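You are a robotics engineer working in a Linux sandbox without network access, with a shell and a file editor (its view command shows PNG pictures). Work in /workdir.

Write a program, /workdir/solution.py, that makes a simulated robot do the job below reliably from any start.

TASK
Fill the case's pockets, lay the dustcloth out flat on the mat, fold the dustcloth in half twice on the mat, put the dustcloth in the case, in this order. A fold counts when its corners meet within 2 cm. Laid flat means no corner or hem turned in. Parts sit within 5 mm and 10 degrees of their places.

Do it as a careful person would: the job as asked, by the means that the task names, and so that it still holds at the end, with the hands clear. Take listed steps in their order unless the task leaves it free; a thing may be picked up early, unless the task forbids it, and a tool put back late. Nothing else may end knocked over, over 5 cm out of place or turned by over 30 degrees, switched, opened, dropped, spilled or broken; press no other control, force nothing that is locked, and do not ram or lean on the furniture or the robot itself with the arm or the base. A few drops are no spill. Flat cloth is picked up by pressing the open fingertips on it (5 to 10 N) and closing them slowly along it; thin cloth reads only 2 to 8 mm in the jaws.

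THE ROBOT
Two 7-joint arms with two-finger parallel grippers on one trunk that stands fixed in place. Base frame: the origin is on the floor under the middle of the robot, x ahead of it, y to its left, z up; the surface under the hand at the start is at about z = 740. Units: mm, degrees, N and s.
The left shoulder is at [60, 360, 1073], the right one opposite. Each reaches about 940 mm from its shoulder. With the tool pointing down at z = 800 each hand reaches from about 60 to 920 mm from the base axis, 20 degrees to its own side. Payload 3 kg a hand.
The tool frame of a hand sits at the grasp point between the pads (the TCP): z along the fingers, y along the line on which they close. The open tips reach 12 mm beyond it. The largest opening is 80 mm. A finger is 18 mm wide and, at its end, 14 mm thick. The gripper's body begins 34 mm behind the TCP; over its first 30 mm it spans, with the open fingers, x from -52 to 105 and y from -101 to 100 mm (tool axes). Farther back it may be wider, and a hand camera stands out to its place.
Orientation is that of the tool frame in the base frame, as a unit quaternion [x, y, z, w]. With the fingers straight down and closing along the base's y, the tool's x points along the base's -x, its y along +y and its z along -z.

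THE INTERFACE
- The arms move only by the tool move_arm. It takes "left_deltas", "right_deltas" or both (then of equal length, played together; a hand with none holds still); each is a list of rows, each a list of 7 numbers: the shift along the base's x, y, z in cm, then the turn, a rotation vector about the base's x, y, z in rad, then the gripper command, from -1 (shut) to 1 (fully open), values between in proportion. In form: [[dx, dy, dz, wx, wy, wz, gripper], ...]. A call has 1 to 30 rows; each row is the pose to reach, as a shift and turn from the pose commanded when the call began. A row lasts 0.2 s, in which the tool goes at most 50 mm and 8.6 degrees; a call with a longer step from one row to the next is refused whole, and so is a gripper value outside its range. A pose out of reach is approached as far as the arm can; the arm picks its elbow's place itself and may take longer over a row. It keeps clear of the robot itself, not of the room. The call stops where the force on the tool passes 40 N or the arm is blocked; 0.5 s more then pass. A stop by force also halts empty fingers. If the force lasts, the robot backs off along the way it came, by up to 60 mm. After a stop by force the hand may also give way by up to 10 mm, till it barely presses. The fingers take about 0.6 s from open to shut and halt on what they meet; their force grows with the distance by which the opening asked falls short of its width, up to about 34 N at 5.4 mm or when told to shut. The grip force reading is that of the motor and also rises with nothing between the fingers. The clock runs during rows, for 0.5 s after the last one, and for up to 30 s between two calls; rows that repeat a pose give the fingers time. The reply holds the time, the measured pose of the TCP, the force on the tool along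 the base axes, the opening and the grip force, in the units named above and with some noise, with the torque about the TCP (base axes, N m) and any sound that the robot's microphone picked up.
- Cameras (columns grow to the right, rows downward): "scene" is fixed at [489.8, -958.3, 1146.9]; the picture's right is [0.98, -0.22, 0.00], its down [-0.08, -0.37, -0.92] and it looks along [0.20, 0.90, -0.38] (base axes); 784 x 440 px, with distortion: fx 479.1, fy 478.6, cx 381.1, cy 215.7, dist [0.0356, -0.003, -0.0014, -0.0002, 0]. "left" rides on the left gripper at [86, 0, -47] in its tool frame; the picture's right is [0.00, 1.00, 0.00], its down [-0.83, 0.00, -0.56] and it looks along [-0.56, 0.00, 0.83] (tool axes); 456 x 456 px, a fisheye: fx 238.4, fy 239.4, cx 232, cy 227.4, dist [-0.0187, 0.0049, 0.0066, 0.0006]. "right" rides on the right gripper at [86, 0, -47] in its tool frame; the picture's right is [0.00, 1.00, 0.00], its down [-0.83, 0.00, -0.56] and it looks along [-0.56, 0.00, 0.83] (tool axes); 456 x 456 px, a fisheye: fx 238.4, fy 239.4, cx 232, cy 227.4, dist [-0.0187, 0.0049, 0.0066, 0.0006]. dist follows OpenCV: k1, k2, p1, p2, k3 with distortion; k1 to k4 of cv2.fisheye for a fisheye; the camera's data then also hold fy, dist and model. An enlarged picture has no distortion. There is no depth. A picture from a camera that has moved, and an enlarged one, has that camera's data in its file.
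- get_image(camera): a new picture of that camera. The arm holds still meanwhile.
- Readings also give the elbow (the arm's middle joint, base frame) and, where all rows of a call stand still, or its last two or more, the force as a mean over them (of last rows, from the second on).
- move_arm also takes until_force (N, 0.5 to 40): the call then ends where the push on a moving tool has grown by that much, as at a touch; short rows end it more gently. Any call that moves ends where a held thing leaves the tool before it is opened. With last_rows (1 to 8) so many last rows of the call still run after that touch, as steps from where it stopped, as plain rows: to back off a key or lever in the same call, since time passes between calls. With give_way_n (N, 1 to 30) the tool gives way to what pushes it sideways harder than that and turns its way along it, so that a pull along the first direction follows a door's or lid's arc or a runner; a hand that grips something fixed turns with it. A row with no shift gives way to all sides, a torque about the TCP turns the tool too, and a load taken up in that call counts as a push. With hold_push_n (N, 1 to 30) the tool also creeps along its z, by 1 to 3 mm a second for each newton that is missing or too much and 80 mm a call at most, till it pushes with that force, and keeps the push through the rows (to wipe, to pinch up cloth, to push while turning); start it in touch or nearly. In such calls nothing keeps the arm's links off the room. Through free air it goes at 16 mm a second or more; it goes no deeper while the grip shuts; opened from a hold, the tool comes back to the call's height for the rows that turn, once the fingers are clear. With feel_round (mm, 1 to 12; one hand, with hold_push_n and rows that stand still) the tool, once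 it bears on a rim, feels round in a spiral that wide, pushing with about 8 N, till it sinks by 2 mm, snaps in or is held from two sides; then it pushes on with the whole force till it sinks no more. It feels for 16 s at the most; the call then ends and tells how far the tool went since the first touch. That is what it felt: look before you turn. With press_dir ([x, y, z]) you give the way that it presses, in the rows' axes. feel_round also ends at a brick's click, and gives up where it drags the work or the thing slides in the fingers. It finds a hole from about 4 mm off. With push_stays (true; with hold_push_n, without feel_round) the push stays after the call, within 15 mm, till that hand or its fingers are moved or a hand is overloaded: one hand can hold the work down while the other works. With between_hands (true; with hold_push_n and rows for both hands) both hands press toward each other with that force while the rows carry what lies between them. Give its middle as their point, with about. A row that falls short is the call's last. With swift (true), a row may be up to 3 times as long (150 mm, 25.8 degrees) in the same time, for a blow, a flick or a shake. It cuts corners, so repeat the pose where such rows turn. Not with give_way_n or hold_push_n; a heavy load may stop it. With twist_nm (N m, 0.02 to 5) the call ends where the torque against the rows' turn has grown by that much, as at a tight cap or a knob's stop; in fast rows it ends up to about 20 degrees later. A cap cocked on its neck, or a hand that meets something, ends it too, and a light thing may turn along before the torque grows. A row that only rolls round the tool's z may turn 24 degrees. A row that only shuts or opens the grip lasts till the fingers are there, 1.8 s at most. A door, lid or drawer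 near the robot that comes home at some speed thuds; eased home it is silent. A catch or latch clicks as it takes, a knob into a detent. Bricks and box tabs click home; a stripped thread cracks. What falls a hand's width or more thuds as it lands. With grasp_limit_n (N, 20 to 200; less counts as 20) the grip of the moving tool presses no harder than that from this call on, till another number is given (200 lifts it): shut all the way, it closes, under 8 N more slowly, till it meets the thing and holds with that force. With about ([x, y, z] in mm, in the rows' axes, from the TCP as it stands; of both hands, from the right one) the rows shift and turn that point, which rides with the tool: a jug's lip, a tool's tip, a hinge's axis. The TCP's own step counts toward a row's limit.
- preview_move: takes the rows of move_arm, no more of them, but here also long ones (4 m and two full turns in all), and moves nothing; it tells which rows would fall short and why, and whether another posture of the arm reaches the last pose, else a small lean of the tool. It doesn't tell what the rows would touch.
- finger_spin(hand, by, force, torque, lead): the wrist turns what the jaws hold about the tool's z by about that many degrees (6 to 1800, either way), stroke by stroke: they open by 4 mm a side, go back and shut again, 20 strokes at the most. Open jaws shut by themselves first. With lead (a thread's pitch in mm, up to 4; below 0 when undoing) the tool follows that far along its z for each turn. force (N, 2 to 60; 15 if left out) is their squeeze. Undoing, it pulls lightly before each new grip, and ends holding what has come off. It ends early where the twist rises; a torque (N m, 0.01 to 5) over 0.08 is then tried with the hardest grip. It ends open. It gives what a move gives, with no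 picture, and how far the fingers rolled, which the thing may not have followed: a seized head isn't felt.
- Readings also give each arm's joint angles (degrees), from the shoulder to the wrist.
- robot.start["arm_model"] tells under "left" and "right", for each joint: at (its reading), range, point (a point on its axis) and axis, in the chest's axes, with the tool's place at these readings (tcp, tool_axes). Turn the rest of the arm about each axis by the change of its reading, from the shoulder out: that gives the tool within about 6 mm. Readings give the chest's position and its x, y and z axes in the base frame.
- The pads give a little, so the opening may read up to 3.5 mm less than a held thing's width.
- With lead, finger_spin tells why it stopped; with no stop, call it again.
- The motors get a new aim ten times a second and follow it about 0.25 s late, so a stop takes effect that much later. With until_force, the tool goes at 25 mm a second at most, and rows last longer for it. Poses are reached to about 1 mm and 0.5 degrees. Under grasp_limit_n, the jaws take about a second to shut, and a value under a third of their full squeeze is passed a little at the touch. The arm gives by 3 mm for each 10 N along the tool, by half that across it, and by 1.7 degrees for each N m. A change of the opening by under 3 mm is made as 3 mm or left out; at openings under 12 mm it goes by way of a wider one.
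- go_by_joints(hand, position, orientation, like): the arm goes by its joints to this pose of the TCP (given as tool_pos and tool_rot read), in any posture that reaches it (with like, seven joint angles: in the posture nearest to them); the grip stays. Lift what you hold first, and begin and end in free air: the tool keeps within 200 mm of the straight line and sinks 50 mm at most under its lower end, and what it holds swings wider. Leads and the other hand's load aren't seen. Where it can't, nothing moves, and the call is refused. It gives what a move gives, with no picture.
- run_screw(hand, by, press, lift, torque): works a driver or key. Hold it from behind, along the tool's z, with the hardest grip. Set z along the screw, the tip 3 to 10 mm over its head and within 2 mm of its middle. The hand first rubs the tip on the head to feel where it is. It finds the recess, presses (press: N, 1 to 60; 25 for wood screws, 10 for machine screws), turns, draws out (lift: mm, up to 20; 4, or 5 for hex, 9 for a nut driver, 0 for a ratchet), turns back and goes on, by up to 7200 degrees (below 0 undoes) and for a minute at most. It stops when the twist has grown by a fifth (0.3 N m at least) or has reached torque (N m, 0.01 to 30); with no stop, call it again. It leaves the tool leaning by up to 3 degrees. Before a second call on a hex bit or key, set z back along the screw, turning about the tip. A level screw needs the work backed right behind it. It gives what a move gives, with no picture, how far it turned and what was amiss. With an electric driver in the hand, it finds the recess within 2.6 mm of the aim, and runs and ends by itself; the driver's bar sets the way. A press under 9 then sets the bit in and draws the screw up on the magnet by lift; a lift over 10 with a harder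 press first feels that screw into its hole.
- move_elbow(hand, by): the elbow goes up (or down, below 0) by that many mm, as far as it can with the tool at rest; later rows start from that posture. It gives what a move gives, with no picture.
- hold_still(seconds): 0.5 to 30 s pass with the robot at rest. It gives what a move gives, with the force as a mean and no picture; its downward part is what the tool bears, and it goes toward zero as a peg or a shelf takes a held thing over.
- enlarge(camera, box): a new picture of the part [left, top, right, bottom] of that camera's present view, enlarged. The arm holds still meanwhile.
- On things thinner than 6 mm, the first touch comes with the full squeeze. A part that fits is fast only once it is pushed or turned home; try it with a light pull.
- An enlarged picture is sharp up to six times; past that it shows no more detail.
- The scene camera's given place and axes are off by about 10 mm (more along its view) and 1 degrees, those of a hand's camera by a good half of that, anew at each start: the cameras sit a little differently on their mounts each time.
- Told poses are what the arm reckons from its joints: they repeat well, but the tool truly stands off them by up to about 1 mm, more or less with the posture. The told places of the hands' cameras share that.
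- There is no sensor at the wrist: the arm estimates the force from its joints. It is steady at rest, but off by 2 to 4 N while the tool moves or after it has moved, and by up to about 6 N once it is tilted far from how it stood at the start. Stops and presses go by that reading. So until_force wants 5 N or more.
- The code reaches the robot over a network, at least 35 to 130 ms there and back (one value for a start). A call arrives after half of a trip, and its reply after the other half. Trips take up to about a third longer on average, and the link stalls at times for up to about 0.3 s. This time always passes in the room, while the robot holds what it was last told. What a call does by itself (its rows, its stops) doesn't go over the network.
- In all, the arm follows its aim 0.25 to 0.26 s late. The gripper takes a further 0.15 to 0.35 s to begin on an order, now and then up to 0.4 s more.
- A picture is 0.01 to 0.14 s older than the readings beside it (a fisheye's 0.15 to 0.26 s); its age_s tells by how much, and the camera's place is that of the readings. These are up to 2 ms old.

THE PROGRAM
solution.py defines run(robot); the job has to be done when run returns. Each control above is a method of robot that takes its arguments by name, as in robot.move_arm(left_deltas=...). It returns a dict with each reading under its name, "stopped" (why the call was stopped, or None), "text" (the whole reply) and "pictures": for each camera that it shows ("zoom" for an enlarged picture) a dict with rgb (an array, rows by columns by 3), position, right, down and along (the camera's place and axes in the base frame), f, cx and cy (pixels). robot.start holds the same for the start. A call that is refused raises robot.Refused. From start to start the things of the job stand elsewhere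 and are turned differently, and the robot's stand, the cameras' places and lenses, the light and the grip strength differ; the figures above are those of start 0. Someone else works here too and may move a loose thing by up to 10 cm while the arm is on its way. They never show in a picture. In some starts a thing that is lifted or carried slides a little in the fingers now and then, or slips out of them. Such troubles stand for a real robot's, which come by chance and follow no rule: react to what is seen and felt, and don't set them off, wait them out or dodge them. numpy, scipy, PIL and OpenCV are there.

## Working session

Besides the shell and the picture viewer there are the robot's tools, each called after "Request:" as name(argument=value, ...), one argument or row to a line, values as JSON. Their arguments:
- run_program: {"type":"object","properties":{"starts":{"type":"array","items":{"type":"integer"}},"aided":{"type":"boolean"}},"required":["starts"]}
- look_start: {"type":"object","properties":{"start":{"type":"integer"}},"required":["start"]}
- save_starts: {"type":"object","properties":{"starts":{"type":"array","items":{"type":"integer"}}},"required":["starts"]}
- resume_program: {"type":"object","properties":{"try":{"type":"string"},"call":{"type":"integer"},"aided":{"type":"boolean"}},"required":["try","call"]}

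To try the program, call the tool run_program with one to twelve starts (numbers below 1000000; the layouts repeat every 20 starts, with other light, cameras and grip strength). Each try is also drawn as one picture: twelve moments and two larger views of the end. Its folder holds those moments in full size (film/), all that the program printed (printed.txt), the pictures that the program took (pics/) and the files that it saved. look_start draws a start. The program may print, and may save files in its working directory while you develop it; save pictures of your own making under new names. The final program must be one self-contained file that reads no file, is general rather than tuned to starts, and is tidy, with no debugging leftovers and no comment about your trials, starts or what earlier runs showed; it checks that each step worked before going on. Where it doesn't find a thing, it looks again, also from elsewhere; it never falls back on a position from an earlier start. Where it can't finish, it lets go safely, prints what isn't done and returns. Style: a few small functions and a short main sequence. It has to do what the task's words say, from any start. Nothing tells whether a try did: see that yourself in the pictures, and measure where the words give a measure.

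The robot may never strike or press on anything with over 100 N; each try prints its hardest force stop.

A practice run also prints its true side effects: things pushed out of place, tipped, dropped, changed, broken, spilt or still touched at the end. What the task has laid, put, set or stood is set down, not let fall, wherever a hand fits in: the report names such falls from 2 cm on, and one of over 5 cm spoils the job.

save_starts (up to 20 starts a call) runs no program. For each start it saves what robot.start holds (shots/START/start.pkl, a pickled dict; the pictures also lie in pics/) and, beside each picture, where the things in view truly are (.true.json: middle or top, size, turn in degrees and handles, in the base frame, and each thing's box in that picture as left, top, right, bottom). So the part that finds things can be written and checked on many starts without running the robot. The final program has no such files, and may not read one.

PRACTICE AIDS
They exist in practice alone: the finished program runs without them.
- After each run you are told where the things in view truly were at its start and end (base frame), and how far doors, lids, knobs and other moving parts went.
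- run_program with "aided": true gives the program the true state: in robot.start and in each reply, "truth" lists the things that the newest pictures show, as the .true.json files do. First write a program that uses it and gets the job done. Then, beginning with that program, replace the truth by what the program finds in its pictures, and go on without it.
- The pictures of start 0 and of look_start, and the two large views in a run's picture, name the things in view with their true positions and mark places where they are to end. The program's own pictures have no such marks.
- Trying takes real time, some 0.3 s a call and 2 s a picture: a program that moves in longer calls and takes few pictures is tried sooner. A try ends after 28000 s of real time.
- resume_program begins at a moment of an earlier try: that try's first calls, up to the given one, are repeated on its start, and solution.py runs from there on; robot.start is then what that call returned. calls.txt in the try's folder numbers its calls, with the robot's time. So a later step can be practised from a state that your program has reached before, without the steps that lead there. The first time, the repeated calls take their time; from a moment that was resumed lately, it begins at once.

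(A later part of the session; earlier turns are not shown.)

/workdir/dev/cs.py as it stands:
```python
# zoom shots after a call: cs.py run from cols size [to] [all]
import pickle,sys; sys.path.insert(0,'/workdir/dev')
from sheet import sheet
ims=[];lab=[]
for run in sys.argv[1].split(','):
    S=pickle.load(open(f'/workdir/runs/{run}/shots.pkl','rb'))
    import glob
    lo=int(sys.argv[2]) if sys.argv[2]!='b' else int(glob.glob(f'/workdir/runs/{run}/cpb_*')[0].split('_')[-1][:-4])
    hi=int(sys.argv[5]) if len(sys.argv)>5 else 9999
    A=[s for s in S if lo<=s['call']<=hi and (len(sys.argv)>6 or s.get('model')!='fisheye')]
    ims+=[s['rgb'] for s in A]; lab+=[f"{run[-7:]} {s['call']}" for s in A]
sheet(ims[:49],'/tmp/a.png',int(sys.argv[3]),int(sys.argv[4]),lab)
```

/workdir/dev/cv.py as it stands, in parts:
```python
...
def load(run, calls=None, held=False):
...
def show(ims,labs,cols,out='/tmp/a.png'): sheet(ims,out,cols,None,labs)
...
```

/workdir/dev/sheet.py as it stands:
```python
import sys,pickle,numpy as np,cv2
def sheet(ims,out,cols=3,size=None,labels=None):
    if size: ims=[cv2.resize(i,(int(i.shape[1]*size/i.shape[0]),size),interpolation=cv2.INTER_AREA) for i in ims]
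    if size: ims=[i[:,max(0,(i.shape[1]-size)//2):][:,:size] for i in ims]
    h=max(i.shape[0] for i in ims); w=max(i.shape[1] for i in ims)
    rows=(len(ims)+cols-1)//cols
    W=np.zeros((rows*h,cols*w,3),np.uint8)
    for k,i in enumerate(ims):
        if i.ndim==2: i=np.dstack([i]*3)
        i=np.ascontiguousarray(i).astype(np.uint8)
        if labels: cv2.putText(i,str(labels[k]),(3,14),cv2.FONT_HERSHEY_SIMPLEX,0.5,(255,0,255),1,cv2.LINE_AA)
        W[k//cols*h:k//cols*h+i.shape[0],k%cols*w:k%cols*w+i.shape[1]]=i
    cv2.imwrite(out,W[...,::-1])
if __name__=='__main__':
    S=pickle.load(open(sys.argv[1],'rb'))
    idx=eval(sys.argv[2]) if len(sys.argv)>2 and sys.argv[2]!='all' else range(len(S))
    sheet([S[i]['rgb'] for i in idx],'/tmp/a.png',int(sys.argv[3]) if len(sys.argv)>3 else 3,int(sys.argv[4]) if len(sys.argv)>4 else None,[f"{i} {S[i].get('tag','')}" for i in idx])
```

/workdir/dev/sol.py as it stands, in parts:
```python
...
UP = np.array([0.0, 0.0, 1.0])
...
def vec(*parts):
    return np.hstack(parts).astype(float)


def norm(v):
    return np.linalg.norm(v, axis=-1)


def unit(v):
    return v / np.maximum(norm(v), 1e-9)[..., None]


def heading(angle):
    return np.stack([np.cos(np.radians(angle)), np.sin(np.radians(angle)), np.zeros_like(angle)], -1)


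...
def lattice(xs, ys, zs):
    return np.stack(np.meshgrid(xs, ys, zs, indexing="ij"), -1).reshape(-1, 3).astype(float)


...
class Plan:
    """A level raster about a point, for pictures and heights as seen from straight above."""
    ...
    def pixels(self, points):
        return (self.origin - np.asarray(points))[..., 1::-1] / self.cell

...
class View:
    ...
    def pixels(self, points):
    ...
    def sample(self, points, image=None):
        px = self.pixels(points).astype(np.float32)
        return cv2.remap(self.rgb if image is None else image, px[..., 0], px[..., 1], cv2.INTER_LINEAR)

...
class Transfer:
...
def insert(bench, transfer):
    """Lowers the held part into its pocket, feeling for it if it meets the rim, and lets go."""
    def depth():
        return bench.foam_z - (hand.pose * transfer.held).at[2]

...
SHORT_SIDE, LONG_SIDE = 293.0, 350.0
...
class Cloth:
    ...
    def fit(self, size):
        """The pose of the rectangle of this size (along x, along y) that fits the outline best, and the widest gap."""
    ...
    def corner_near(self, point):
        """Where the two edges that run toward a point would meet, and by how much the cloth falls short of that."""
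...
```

```bash
cd /workdir && cat > dev/ear.py <<'EOF'
import sys; sys.path.insert(0,'/workdir/dev')
from cv import *
np.set_printoptions(suppress=True,precision=1,linewidth=200)
ims=[];labs=[]
for run in sys.argv[1].split(','):
    for s,bench,cloth,c in load(run):
        if cloth.area<92*1025: continue
        pose,gap=cloth.fit((SHORT_SIDE,LONG_SIDE))
        ideal=pose(lattice([-SHORT_SIDE/2,SHORT_SIDE/2],[LONG_SIDE/2,-LONG_SIDE/2],[0]))
        found=[cloth.corner_near(p) for p in ideal]
        tr=[] if c is None else [c[np.argmin(norm(c-f[0]))] for f in found]
        print(run,s['call'],'gap %.1f'%gap,'short',vec([f[1] for f in found]),'true',vec([(f[0]-t)@unit(f[0]-cloth.middle) for f,t in zip(found,tr)]),'z',vec([t[2]-742 for t in tr]), round(cloth.area/1025))
EOF
python3 dev/ear.py 113_start0,113_start1,113_start2,113_start3,113_start4,113_start5,113_start11,113_start12,111_start7,111_start6,111_start3,111_start11
```

```text
113_start0 254 gap 7.3 short [ 4.3  2.4  4.2 -2.2] true [ 5.1  2.   1.2 -3.7] z [1. 1. 1. 3.] 101
113_start0 263 gap 5.0 short [ 6.   3.3  4.3 -0.5] true [ 5.4  1.3  1.5 -2.7] z [-1. -1.  1.  2.] 102
113_start1 263 gap 8.5 short [3.3 9.1 4.5 2. ] true [ 2.7 17.6  3.2  5.5] z [ 3. 11.  1.  5.] 102
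113_start1 289 gap 8.4 short [3.5 9.2 5.1 2.5] true [ 1.6 19.   4.5  5.8] z [ 1. 11.  1.  4.] 102
113_start1 311 gap 8.9 short [3.3 9.2 4.3 1.6] true [ 0.7 19.   3.5  6.2] z [ 2. 11.  1.  6.] 102
113_start1 338 gap 8.6 short [3.3 9.6 5.3 1.8] true [ 1.7 18.   3.9  4.9] z [ 2. 11.  1.  6.] 102
113_start1 360 gap 8.5 short [ 3.5 10.1  4.5  1.9] true [ 1.9 19.9  4.1  5.5] z [ 1. 11.  1.  6.] 102
113_start1 382 gap 8.4 short [3.5 9.6 5.5 1. ] true [ 1.3 17.4  4.   4.5] z [ 2. 11.  1.  5.] 101
113_start1 404 gap 8.8 short [2.4 9.8 5.  1.3] true [ 1.2 19.4  4.6  5.3] z [ 1. 11.  1.  7.] 102
113_start1 426 gap 7.6 short [2.8 9.  5.5 2.8] true [ 1.9 18.4  4.6  6.5] z [ 2. 11.  1.  7.] 102
113_start1 448 gap 7.4 short [3.6 9.2 4.9 1.5] true [ 1.2 18.5  3.7  5.9] z [ 2. 11.  1.  7.] 103
113_start1 458 gap 5.8 short [ 4.7  3.3  3.9 -0.1] true [1.5 5.5 3.1 3. ] z [-1.  5.  1.  6.] 103
113_start1 466 gap 6.0 short [ 4.4  3.1  3.9 -1.2] true [0.8 5.2 2.5 2.6] z [-1.  5.  1.  7.] 103
113_start2 501 gap 7.7 short [ 3.9  2.2 10.2 -1.9] true [ 1.8  4.7 19.6 -0.3] z [1. 6. 1. 5.] 101
113_start3 292 gap 6.9 short [ 4.   2.7  6.  -1.5] true [ 4.   1.   3.5 -2.1] z [1. 1. 1. 5.] 101
113_start3 301 gap 6.4 short [ 5.7  1.7  4.  -2.1] true [ 4.1 -0.2  2.5 -1.8] z [-1. -1.  1.  6.] 102
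113_start4 263 gap 28.1 short [-0.9 -0.3 -4.4 -4.9] true [ 3.6 -1.4  4.3  1.1] z [ 8.  1. 13.  3.] 95
113_start4 286 gap 7.6 short [2.6 1.9 2.5 3.7] true [5.  0.7 3.1 4.1] z [5. 1. 2. 4.] 102
113_start4 295 gap 6.3 short [4.2 4.1 1.1 2.5] true [5.1 1.6 2.1 2.3] z [ 1. -1.  3.  4.] 103
113_start5 268 gap 6.8 short [ 0.   2.2  2.5 -2.1] true [ 1.   5.1  1.2 -0.1] z [8. 9. 2. 6.] 101
113_start5 277 gap 5.3 short [ 1.2  1.6  2.6 -2.3] true [ 2.8  1.5  1.3 -0.5] z [7. 4. 2. 6.] 102
113_start5 286 gap 5.0 short [ 0.3  2.6  2.2 -2.1] true [1.2 4.4 1.  0.5] z [7. 6. 1. 6.] 102
113_start5 296 gap 4.8 short [ 1.5  2.8  2.6 -2.3] true [ 2.   3.7  1.6 -0. ] z [7. 6. 1. 6.] 102
113_start5 304 gap 5.8 short [ 1.5  2.1  2.1 -1.7] true [4.6 3.8 1.1 0.9] z [10.  8.  1.  6.] 102
113_start5 313 gap 4.8 short [2.1 2.4 2.1 0.1] true [1.4 3.  0.8 1.2] z [5. 6. 2. 6.] 102
113_start5 323 gap 4.1 short [ 1.7  2.4  0.6 -1.2] true [ 1.7  2.6  0.1 -0.5] z [5. 6. 2. 6.] 102
113_start5 331 gap 6.2 short [ 1.1  2.1  3.7 -0.9] true [2.9 4.1 2.1 0.3] z [8. 9. 1. 7.] 102
113_start5 340 gap 4.1 short [ 0.8  1.9  2.7 -0. ] true [1.8 3.2 1.3 1.1] z [6. 6. 1. 6.] 102
113_start11 287 gap 6.2 short [ 1.8 -0.3  1.7  3.2] true [ 3.2 -0.2 -0.4  2.4] z [6. 1. 2. 1.] 102
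113_start11 296 gap 6.4 short [5.5 3.5 1.4 1.5] true [ 3.6  2.3 -1.   1.2] z [ 0. -2.  2.  1.] 102
113_start11 304 gap 7.6 short [4.7 3.8 2.  2.3] true [ 3.5  1.2 -0.4  2. ] z [-1. -4.  2.  1.] 102
113_start11 381 gap 28.6 short [17.7 -0.8 -0.3  3.3] true [38.8  2.9  1.7  8.4] z [ 1.  9. 10.  1.] 93
113_start11 408 gap 6.8 short [ 8.6  0.3 -1.5  4.6] true [ 7.7  1.9 -0.9  3.2] z [1. 5. 7. 1.] 101
113_start11 418 gap 5.6 short [ 6.1  5.  -2.4  3.1] true [ 4.3  3.3 -2.6  1.5] z [-1.  1.  7.  1.] 101
113_start12 305 gap 7.3 short [ 3.4  1.8 -0.9  4.2] true [ 3.4  2.2 -2.4  6.2] z [1. 3. 1. 5.] 102
113_start12 314 gap 4.8 short [ 4.3  4.6 -1.4  3.5] true [ 3.5  2.6 -2.8  3.8] z [-1. -1.  1.  3.] 102
113_start12 462 gap 7.2 short [4.7 1.  5.2 2.3] true [4.3 3.2 4.3 5.6] z [1. 5. 1. 6.] 103
113_start12 472 gap 4.3 short [5.3 5.5 4.  2.2] true [4.  2.7 3.3 3.5] z [-1.  2.  1.  5.] 103
113_start12 480 gap 4.6 short [4.4 7.8 3.9 2.3] true [2.4 3.4 2.5 2.9] z [-2.  2.  1.  5.] 103Traceback (most recent call last):
  File "/workdir/dev/ear.py", line 6, in <module>
    for s,bench,cloth,c in load(run):
                           ~~~~^^^^^
  File "/workdir/dev/cv.py", line 21, in load
    cloth=find_cloth(bench,view,plan,other)
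  File "/workdir/dev/sol.py", line 1286, in find_cloth
    bleached = on_table & (red > max(0.8 * bright, 1.15 * np.percentile(red[on_table & ~yellow], 40))) & ~table_green(*view.colours(plan))
                                                          ~~~~~~~~~~~~~^^^^^^^^^^^^^^^^^^^^^^^^^^^^^
    return _quantile_unchecked(
        a, q, axis, out, overwrite_input, method, keepdims, weights)
    return _ureduce(a,
                    func=_quantile_ureduce_func,
    ...<5 lines>...
                    overwrite_input=overwrite_input,
                    method=method)
    r = func(a, **kwargs)
    result = _quantile(arr,
                       quantiles=q,
    ...<2 lines>...
                       out=out,
                       weights=wgt)
    slices_having_nans = np.isnan(arr[-1, ...])
                                  ~~~^^^^^^^^^
IndexError: index -1 is out of bounds for axis 0 with size 0
```

```bash
cd /workdir && cat > dev/ear.py <<'EOF'
import sys; sys.path.insert(0,'/workdir/dev')
from cv import *
np.set_printoptions(suppress=True,precision=1,linewidth=200)
ims=[];labs=[]
for spec in sys.argv[1].split(','):
    run,_,call=spec.partition(':')
    for s,bench,cloth,c in load(run,[int(call)] if call else None):
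        if cloth.area<97*1025: continue
        pose,gap=cloth.fit((SHORT_SIDE,LONG_SIDE))
        ideal=pose(lattice([-SHORT_SIDE/2,SHORT_SIDE/2],[LONG_SIDE/2,-LONG_SIDE/2],[0]))
        found=[cloth.corner_near(p) for p in ideal]
        tr=[] if c is None else [c[np.argmin(norm(c-f[0]))] for f in found]
        W=[]
        for k,f in enumerate(found):
            way=heading(pose.yaw+[135,-135,45,-45][k]); depth=cloth.outline@way; depth=depth.max()-depth
            W.append([np.ptp(cloth.outline[depth<d]@np.cross(UP,way))-2*d for d in (4,8)])
            if call:
                plan=Plan(f[0]-15*way,40,40,0.25); im=np.ascontiguousarray(cloth.view.sample(plan.points))
                for p in cloth.outline: cv2.circle(im,tuple(int(v) for v in plan.pixels(p)),1,(255,0,0),-1)
                cv2.drawMarker(im,tuple(int(v) for v in plan.pixels(tr[k])),(0,0,255)); ims.append(im); labs.append(f'{spec[4:]} {f[1]:.1f} {W[-1][0]:.0f} {W[-1][1]:.0f}')
        print(run,s['call'],'gap %.1f'%gap,'short',vec([f[1] for f in found]),'w4',np.array(W)[:,0],'w8',np.array(W)[:,1],'true',vec([(f[0]-t)@unit(f[0]-cloth.middle) for f,t in zip(found,tr)]),'z',vec([t[2]-742 for t in tr]))
if ims: show(ims,labs,4)
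EOF
python3 dev/ear.py 113_start1:263,113_start2:501,113_start11:408,113_start12:480,113_start3:292,113_start0,113_start4,113_start5,113_start11,113_start12
```

```text
113_start1 263 gap 8.5 short [3.3 9.1 4.5 2. ] w4 [-0.5 19.4  5.  -1.6] w8 [-0.  19.9  5.8 -4.5] true [ 2.7 17.6  3.2  5.5] z [ 3. 11.  1.  5.]
113_start2 501 gap 7.7 short [ 3.9  2.2 10.2 -1.9] w4 [ 3.5  0.3 21.1 -3.2] w8 [ 7.7  1.2 19.4 -5.4] true [ 1.8  4.7 19.6 -0.3] z [1. 6. 1. 5.]
113_start11 408 gap 6.8 short [ 8.6  0.3 -1.5  4.6] w4 [ 1.5 -0.5 -1.7  1.6] w8 [ 5.9 -0.  -3.2  2.2] true [ 7.7  1.9 -0.9  3.2] z [1. 5. 7. 1.]
113_start12 480 gap 4.6 short [4.4 7.8 3.9 2.3] w4 [1.3 9.7 3.5 1.3] w8 [ 5.9 10.2  6.7  1.8] true [2.4 3.4 2.5 2.9] z [-2.  2.  1.  5.]
113_start3 292 gap 6.9 short [ 4.   2.7  6.  -1.5] w4 [ 3.1  1.3  3.1 -3. ] w8 [ 4.1  3.6  4.  -4.5] true [ 4.   1.   3.5 -2.1] z [1. 1. 1. 5.]
113_start0 254 gap 7.3 short [ 4.3  2.4  4.2 -2.2] w4 [ 3.6  1.   2.9 -2.8] w8 [ 5.9 -0.4  4.  -3.3] true [ 5.1  2.   1.2 -3.7] z [1. 1. 1. 3.]
113_start0 263 gap 5.0 short [ 6.   3.3  4.3 -0.5] w4 [ 3.1  3.1  1.7 -1.3] w8 [ 5.8  2.2  4.  -3.4] true [ 5.4  1.3  1.5 -2.7] z [-1. -1.  1.  2.]
113_start4 286 gap 7.6 short [2.6 1.9 2.5 3.7] w4 [1.1 0.8 1.3 1.3] w8 [ 4.9  3.   2.2 -1.1] true [5.  0.7 3.1 4.1] z [5. 1. 2. 4.]
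113_start4 295 gap 6.3 short [4.2 4.1 1.1 2.5] w4 [1.3 3.1 2.7 0.9] w8 [4.  3.6 0.4 1.8] true [5.1 1.6 2.1 2.3] z [ 1. -1.  3.  4.]
113_start5 268 gap 6.8 short [ 0.   2.2  2.5 -2.1] w4 [ 1.3  1.3 -0.2 -1.3] w8 [ 3.1  3.6  0.6 -2. ] true [ 1.   5.1  1.2 -0.1] z [8. 9. 2. 6.]
113_start5 277 gap 5.3 short [ 1.2  1.6  2.6 -2.3] w4 [-0.5  2.   0.9 -1.5] w8 [-2.3 -0.2 -0.  -2. ] true [ 2.8  1.5  1.3 -0.5] z [7. 4. 2. 6.]
113_start5 286 gap 5.0 short [ 0.3  2.6  2.2 -2.1] w4 [ 0.9  1.3 -0.5 -1.4] w8 [-0.   0.6  1.8 -2. ] true [1.2 4.4 1.  0.5] z [7. 6. 1. 6.]
113_start5 296 gap 4.8 short [ 1.5  2.8  2.6 -2.3] w4 [-0.5  3.1 -0.5 -1.5] w8 [ 1.8  3.6 -0.  -2. ] true [ 2.   3.7  1.6 -0. ] z [7. 6. 1. 6.]
113_start5 304 gap 5.8 short [ 1.5  2.1  2.1 -1.7] w4 [ 1.2  1.5  0.9 -2.2] w8 [ 1.8  2.2  1.8 -4.2] true [4.6 3.8 1.1 0.9] z [10.  8.  1.  6.]
113_start5 313 gap 4.8 short [2.1 2.4 2.1 0.1] w4 [ 1.3  0.3  1.8 -1.5] w8 [ 2.6  1.2  2.3 -2.5] true [1.4 3.  0.8 1.2] z [5. 6. 2. 6.]
113_start5 323 gap 4.1 short [ 1.7  2.4  0.6 -1.2] w4 [ 1.3  1.3 -1.5  0.9] w8 [-0.6  0.8 -0.1 -2.4] true [ 1.7  2.6  0.1 -0.5] z [5. 6. 2. 6.]
113_start5 331 gap 6.2 short [ 1.1  2.1  3.7 -0.9] w4 [ 1.3  1.3  0.5 -0.9] w8 [ 1.8  1.7  1.1 -2.3] true [2.9 4.1 2.1 0.3] z [8. 9. 1. 7.]
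113_start5 340 gap 4.1 short [ 0.8  1.9  2.7 -0. ] w4 [ 0.9 -0.5  0.3 -0.7] w8 [-2.2  0.7  2.6 -2.6] true [1.8 3.2 1.3 1.1] z [6. 6. 1. 6.]
113_start11 287 gap 6.2 short [ 1.8 -0.3  1.7  3.2] w4 [0.3 0.7 1.1 1.3] w8 [1.2 1.2 1.8 3.6] true [ 3.2 -0.2 -0.4  2.4] z [6. 1. 2. 1.]
113_start11 296 gap 6.4 short [5.5 3.5 1.4 1.5] w4 [3.1 1.3 1.3 1.3] w8 [2.2 3.6 3.6 0.4] true [ 3.6  2.3 -1.   1.2] z [ 0. -2.  2.  1.]
113_start11 304 gap 7.6 short [4.7 3.8 2.  2.3] w4 [-0.5  5.   1.3  1.3] w8 [1.8 4.  3.6 2.2] true [ 3.5  1.2 -0.4  2. ] z [-1. -4.  2.  1.]
113_start11 408 gap 6.8 short [ 8.6  0.3 -1.5  4.6] w4 [ 1.5 -0.5 -1.7  1.6] w8 [ 5.9 -0.  -3.2  2.2] true [ 7.7  1.9 -0.9  3.2] z [1. 5. 7. 1.]
113_start11 418 gap 5.6 short [ 6.1  5.  -2.4  3.1] w4 [ 3.   3.6 -0.1  1.3] w8 [ 5.9  4.  -3.4  3.6] true [ 4.3  3.3 -2.6  1.5] z [-1.  1.  7.  1.]
113_start12 305 gap 7.3 short [ 3.4  1.8 -0.9  4.2] w4 [ 3.  -0.1 -0.1  2.7] w8 [5.9 1.  0.8 2.2] true [ 3.4  2.2 -2.4  6.2] z [1. 3. 1. 5.]
113_start12 314 gap 4.8 short [ 4.3  4.6 -1.4  3.5] w4 [3.1 3.1 1.3 1.3] w8 [5.5 3.6 1.2 4.1] true [ 3.5  2.6 -2.8  3.8] z [-1. -1.  1.  3.]
113_start12 462 gap 7.2 short [4.7 1.  5.2 2.3] w4 [ 3.1 -0.7  7.   1.3] w8 [ 4.  -1.   7.7  0.4] true [4.3 3.2 4.3 5.6] z [1. 5. 1. 6.]
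113_start12 472 gap 4.3 short [5.3 5.5 4.  2.2] w4 [3.1 6.2 3.5 1.2] w8 [4.  7.1 5.9 1.8] true [4.  2.7 3.3 3.5] z [-1.  2.  1.  5.]
113_start12 480 gap 4.6 short [4.4 7.8 3.9 2.3] w4 [1.3 9.7 3.5 1.3] w8 [ 5.9 10.2  6.7  1.8] true [2.4 3.4 2.5 2.9] z [-2.  2.  1.  5.]
```

View /tmp/a.png

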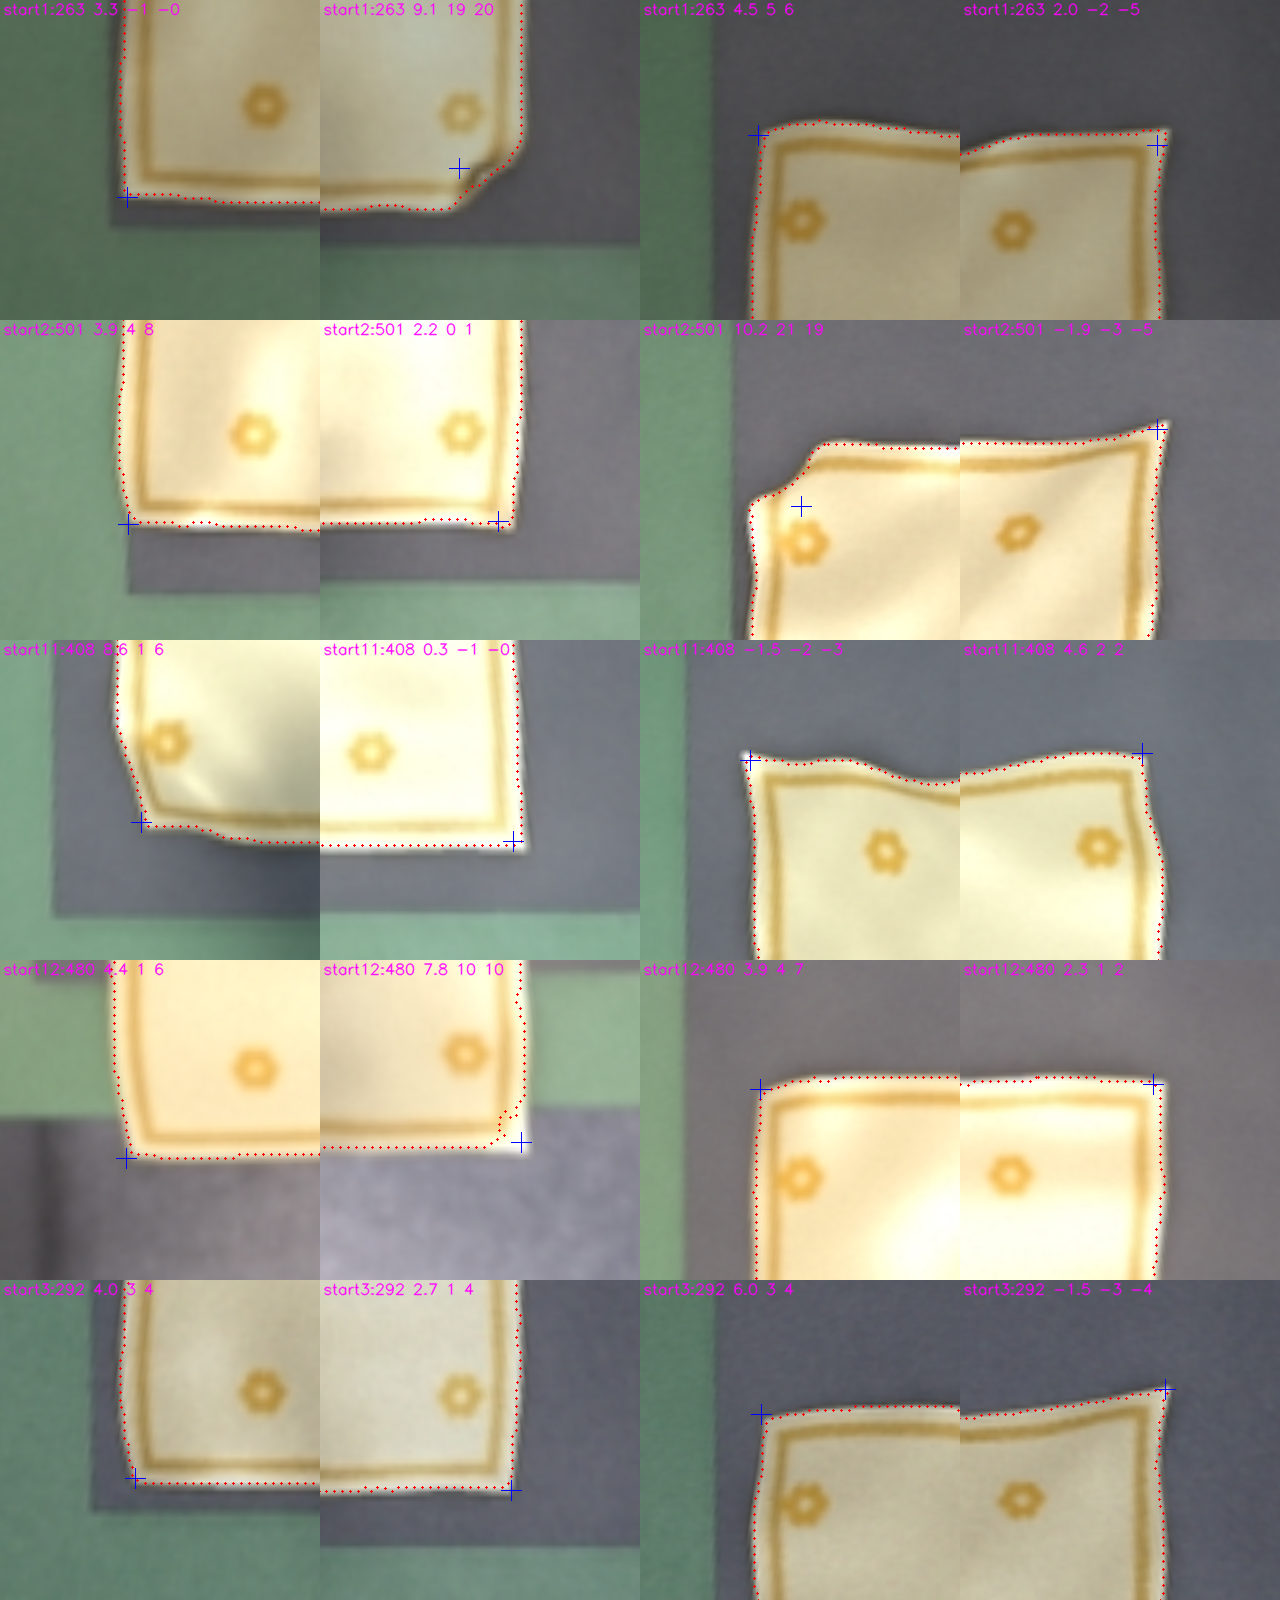

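```bash
cd /workdir && grep -E "flat\?|cloth \[|mishap|grasp|stretch|slide" runs/113_start2/log.txt | cut -c1-190 | tail -n 22; python3 dev/cs.py 113_start2 455 3 600 505
```

```text
[408 t828.3] grasp ('left', array([819., 130.,  97., -15.])) ('right', array([ 836., -175.,  -56.,   24.]))
[419 t862.1] stretch 302.2 324.9 1.8 2.3
[425 t875.6] cloth [784.3  52.3 743. ] 43 ([[841, -201, 743], [820, 131, 745], [640, 186, 741], [820, 61, 744]], 0.42, [333, 436, 263, 188, 70, 219])
[425 t875.6] flat? 235.4 [737.   -7.2 743. ] -16.8 23.3
[426 t879.9] grasp ('left', array([662., 158., 131.,   0.]))
[444 t925.4] cloth [665.6 123.4 743. ] 34 ([[605, -90, 753], [680, 114, 760], [680, 356, 772], [729, 49, 743]], 0.34, [217, 453, 187, 242, 83, 312])
[444 t925.4] grasp ('right', array([ 605.,  -57., -107.,    0.]))
[452 t954.7] stretch 381.6 428.5 2.8 2.8
[462 t971.9] cloth [645.9 -18.7 743. ] 48 ([[594, -272, 743], [757, 6, 743], [582, 195, 741], [754, -54, 743]], 0.48, [322, 467, 270, 258, 60, 303])
[462 t971.9] flat? 230.6 [574.  -39.6 743. ] -42.5 31.6
[462 t971.9] grasp ('left', array([733.,  14.,  71.,   0.])) ('right', array([ 594., -240., -102.,    0.]))
[473 t1007.5] stretch 287.9 302.1 2.3 2.8
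[479 t1021.1] cloth [740.4  -2.5 743. ] 84 ([[868, -206, 743], [866, 114, 743], [610, 177, 741], [625, -170, 750]], 0.82, [320, 462, 246, 264, 373, 347])
[479 t1021.1] flat? 52.2 [735.5 -13.9 743. ] -6.9 14.3
[479 t1021.1] grasp ('left', array([642., 161.,  88.,   0.])) ('right', array([ 654., -158.,  -84.,    0.]))
[487 t1047.8] stretch 319.3 333.3 2.3 2.3
[493 t1062.2] cloth [631.2 -38.2 743. ] 70 ([[736, -215, 751], [732, 122, 743], [536, 139, 655], [517, -202, 657]], 0.73, [337, 418, 239, 216, 398, 342])
[493 t1062.2] slide [ 730.3  121.7  734.1 -219.9] [ 876.5  145.   876.5 -205. ] [ 0. 22.] [ 0. 22.]
[501 t1081.4] cloth [725.6 -20.4 743. ] 101 ([[875, -201, 747], [863, 140, 743], [583, 158, 743], [580, -190, 748]], 0.99, [341, 463, 295, 281, 435, 348])
[501 t1081.4] flat? 8.4 [726.  -20.9 743. ] -1.0 -0.2
[502 t1083.2] slide [ 582.7  156.7  576.4 -193.3] [ 523.5  115.   523.5 -235. ] [ 0. 22.] [-0. 22.]
[507 t1095.5] mishap a pose was out of reach
```

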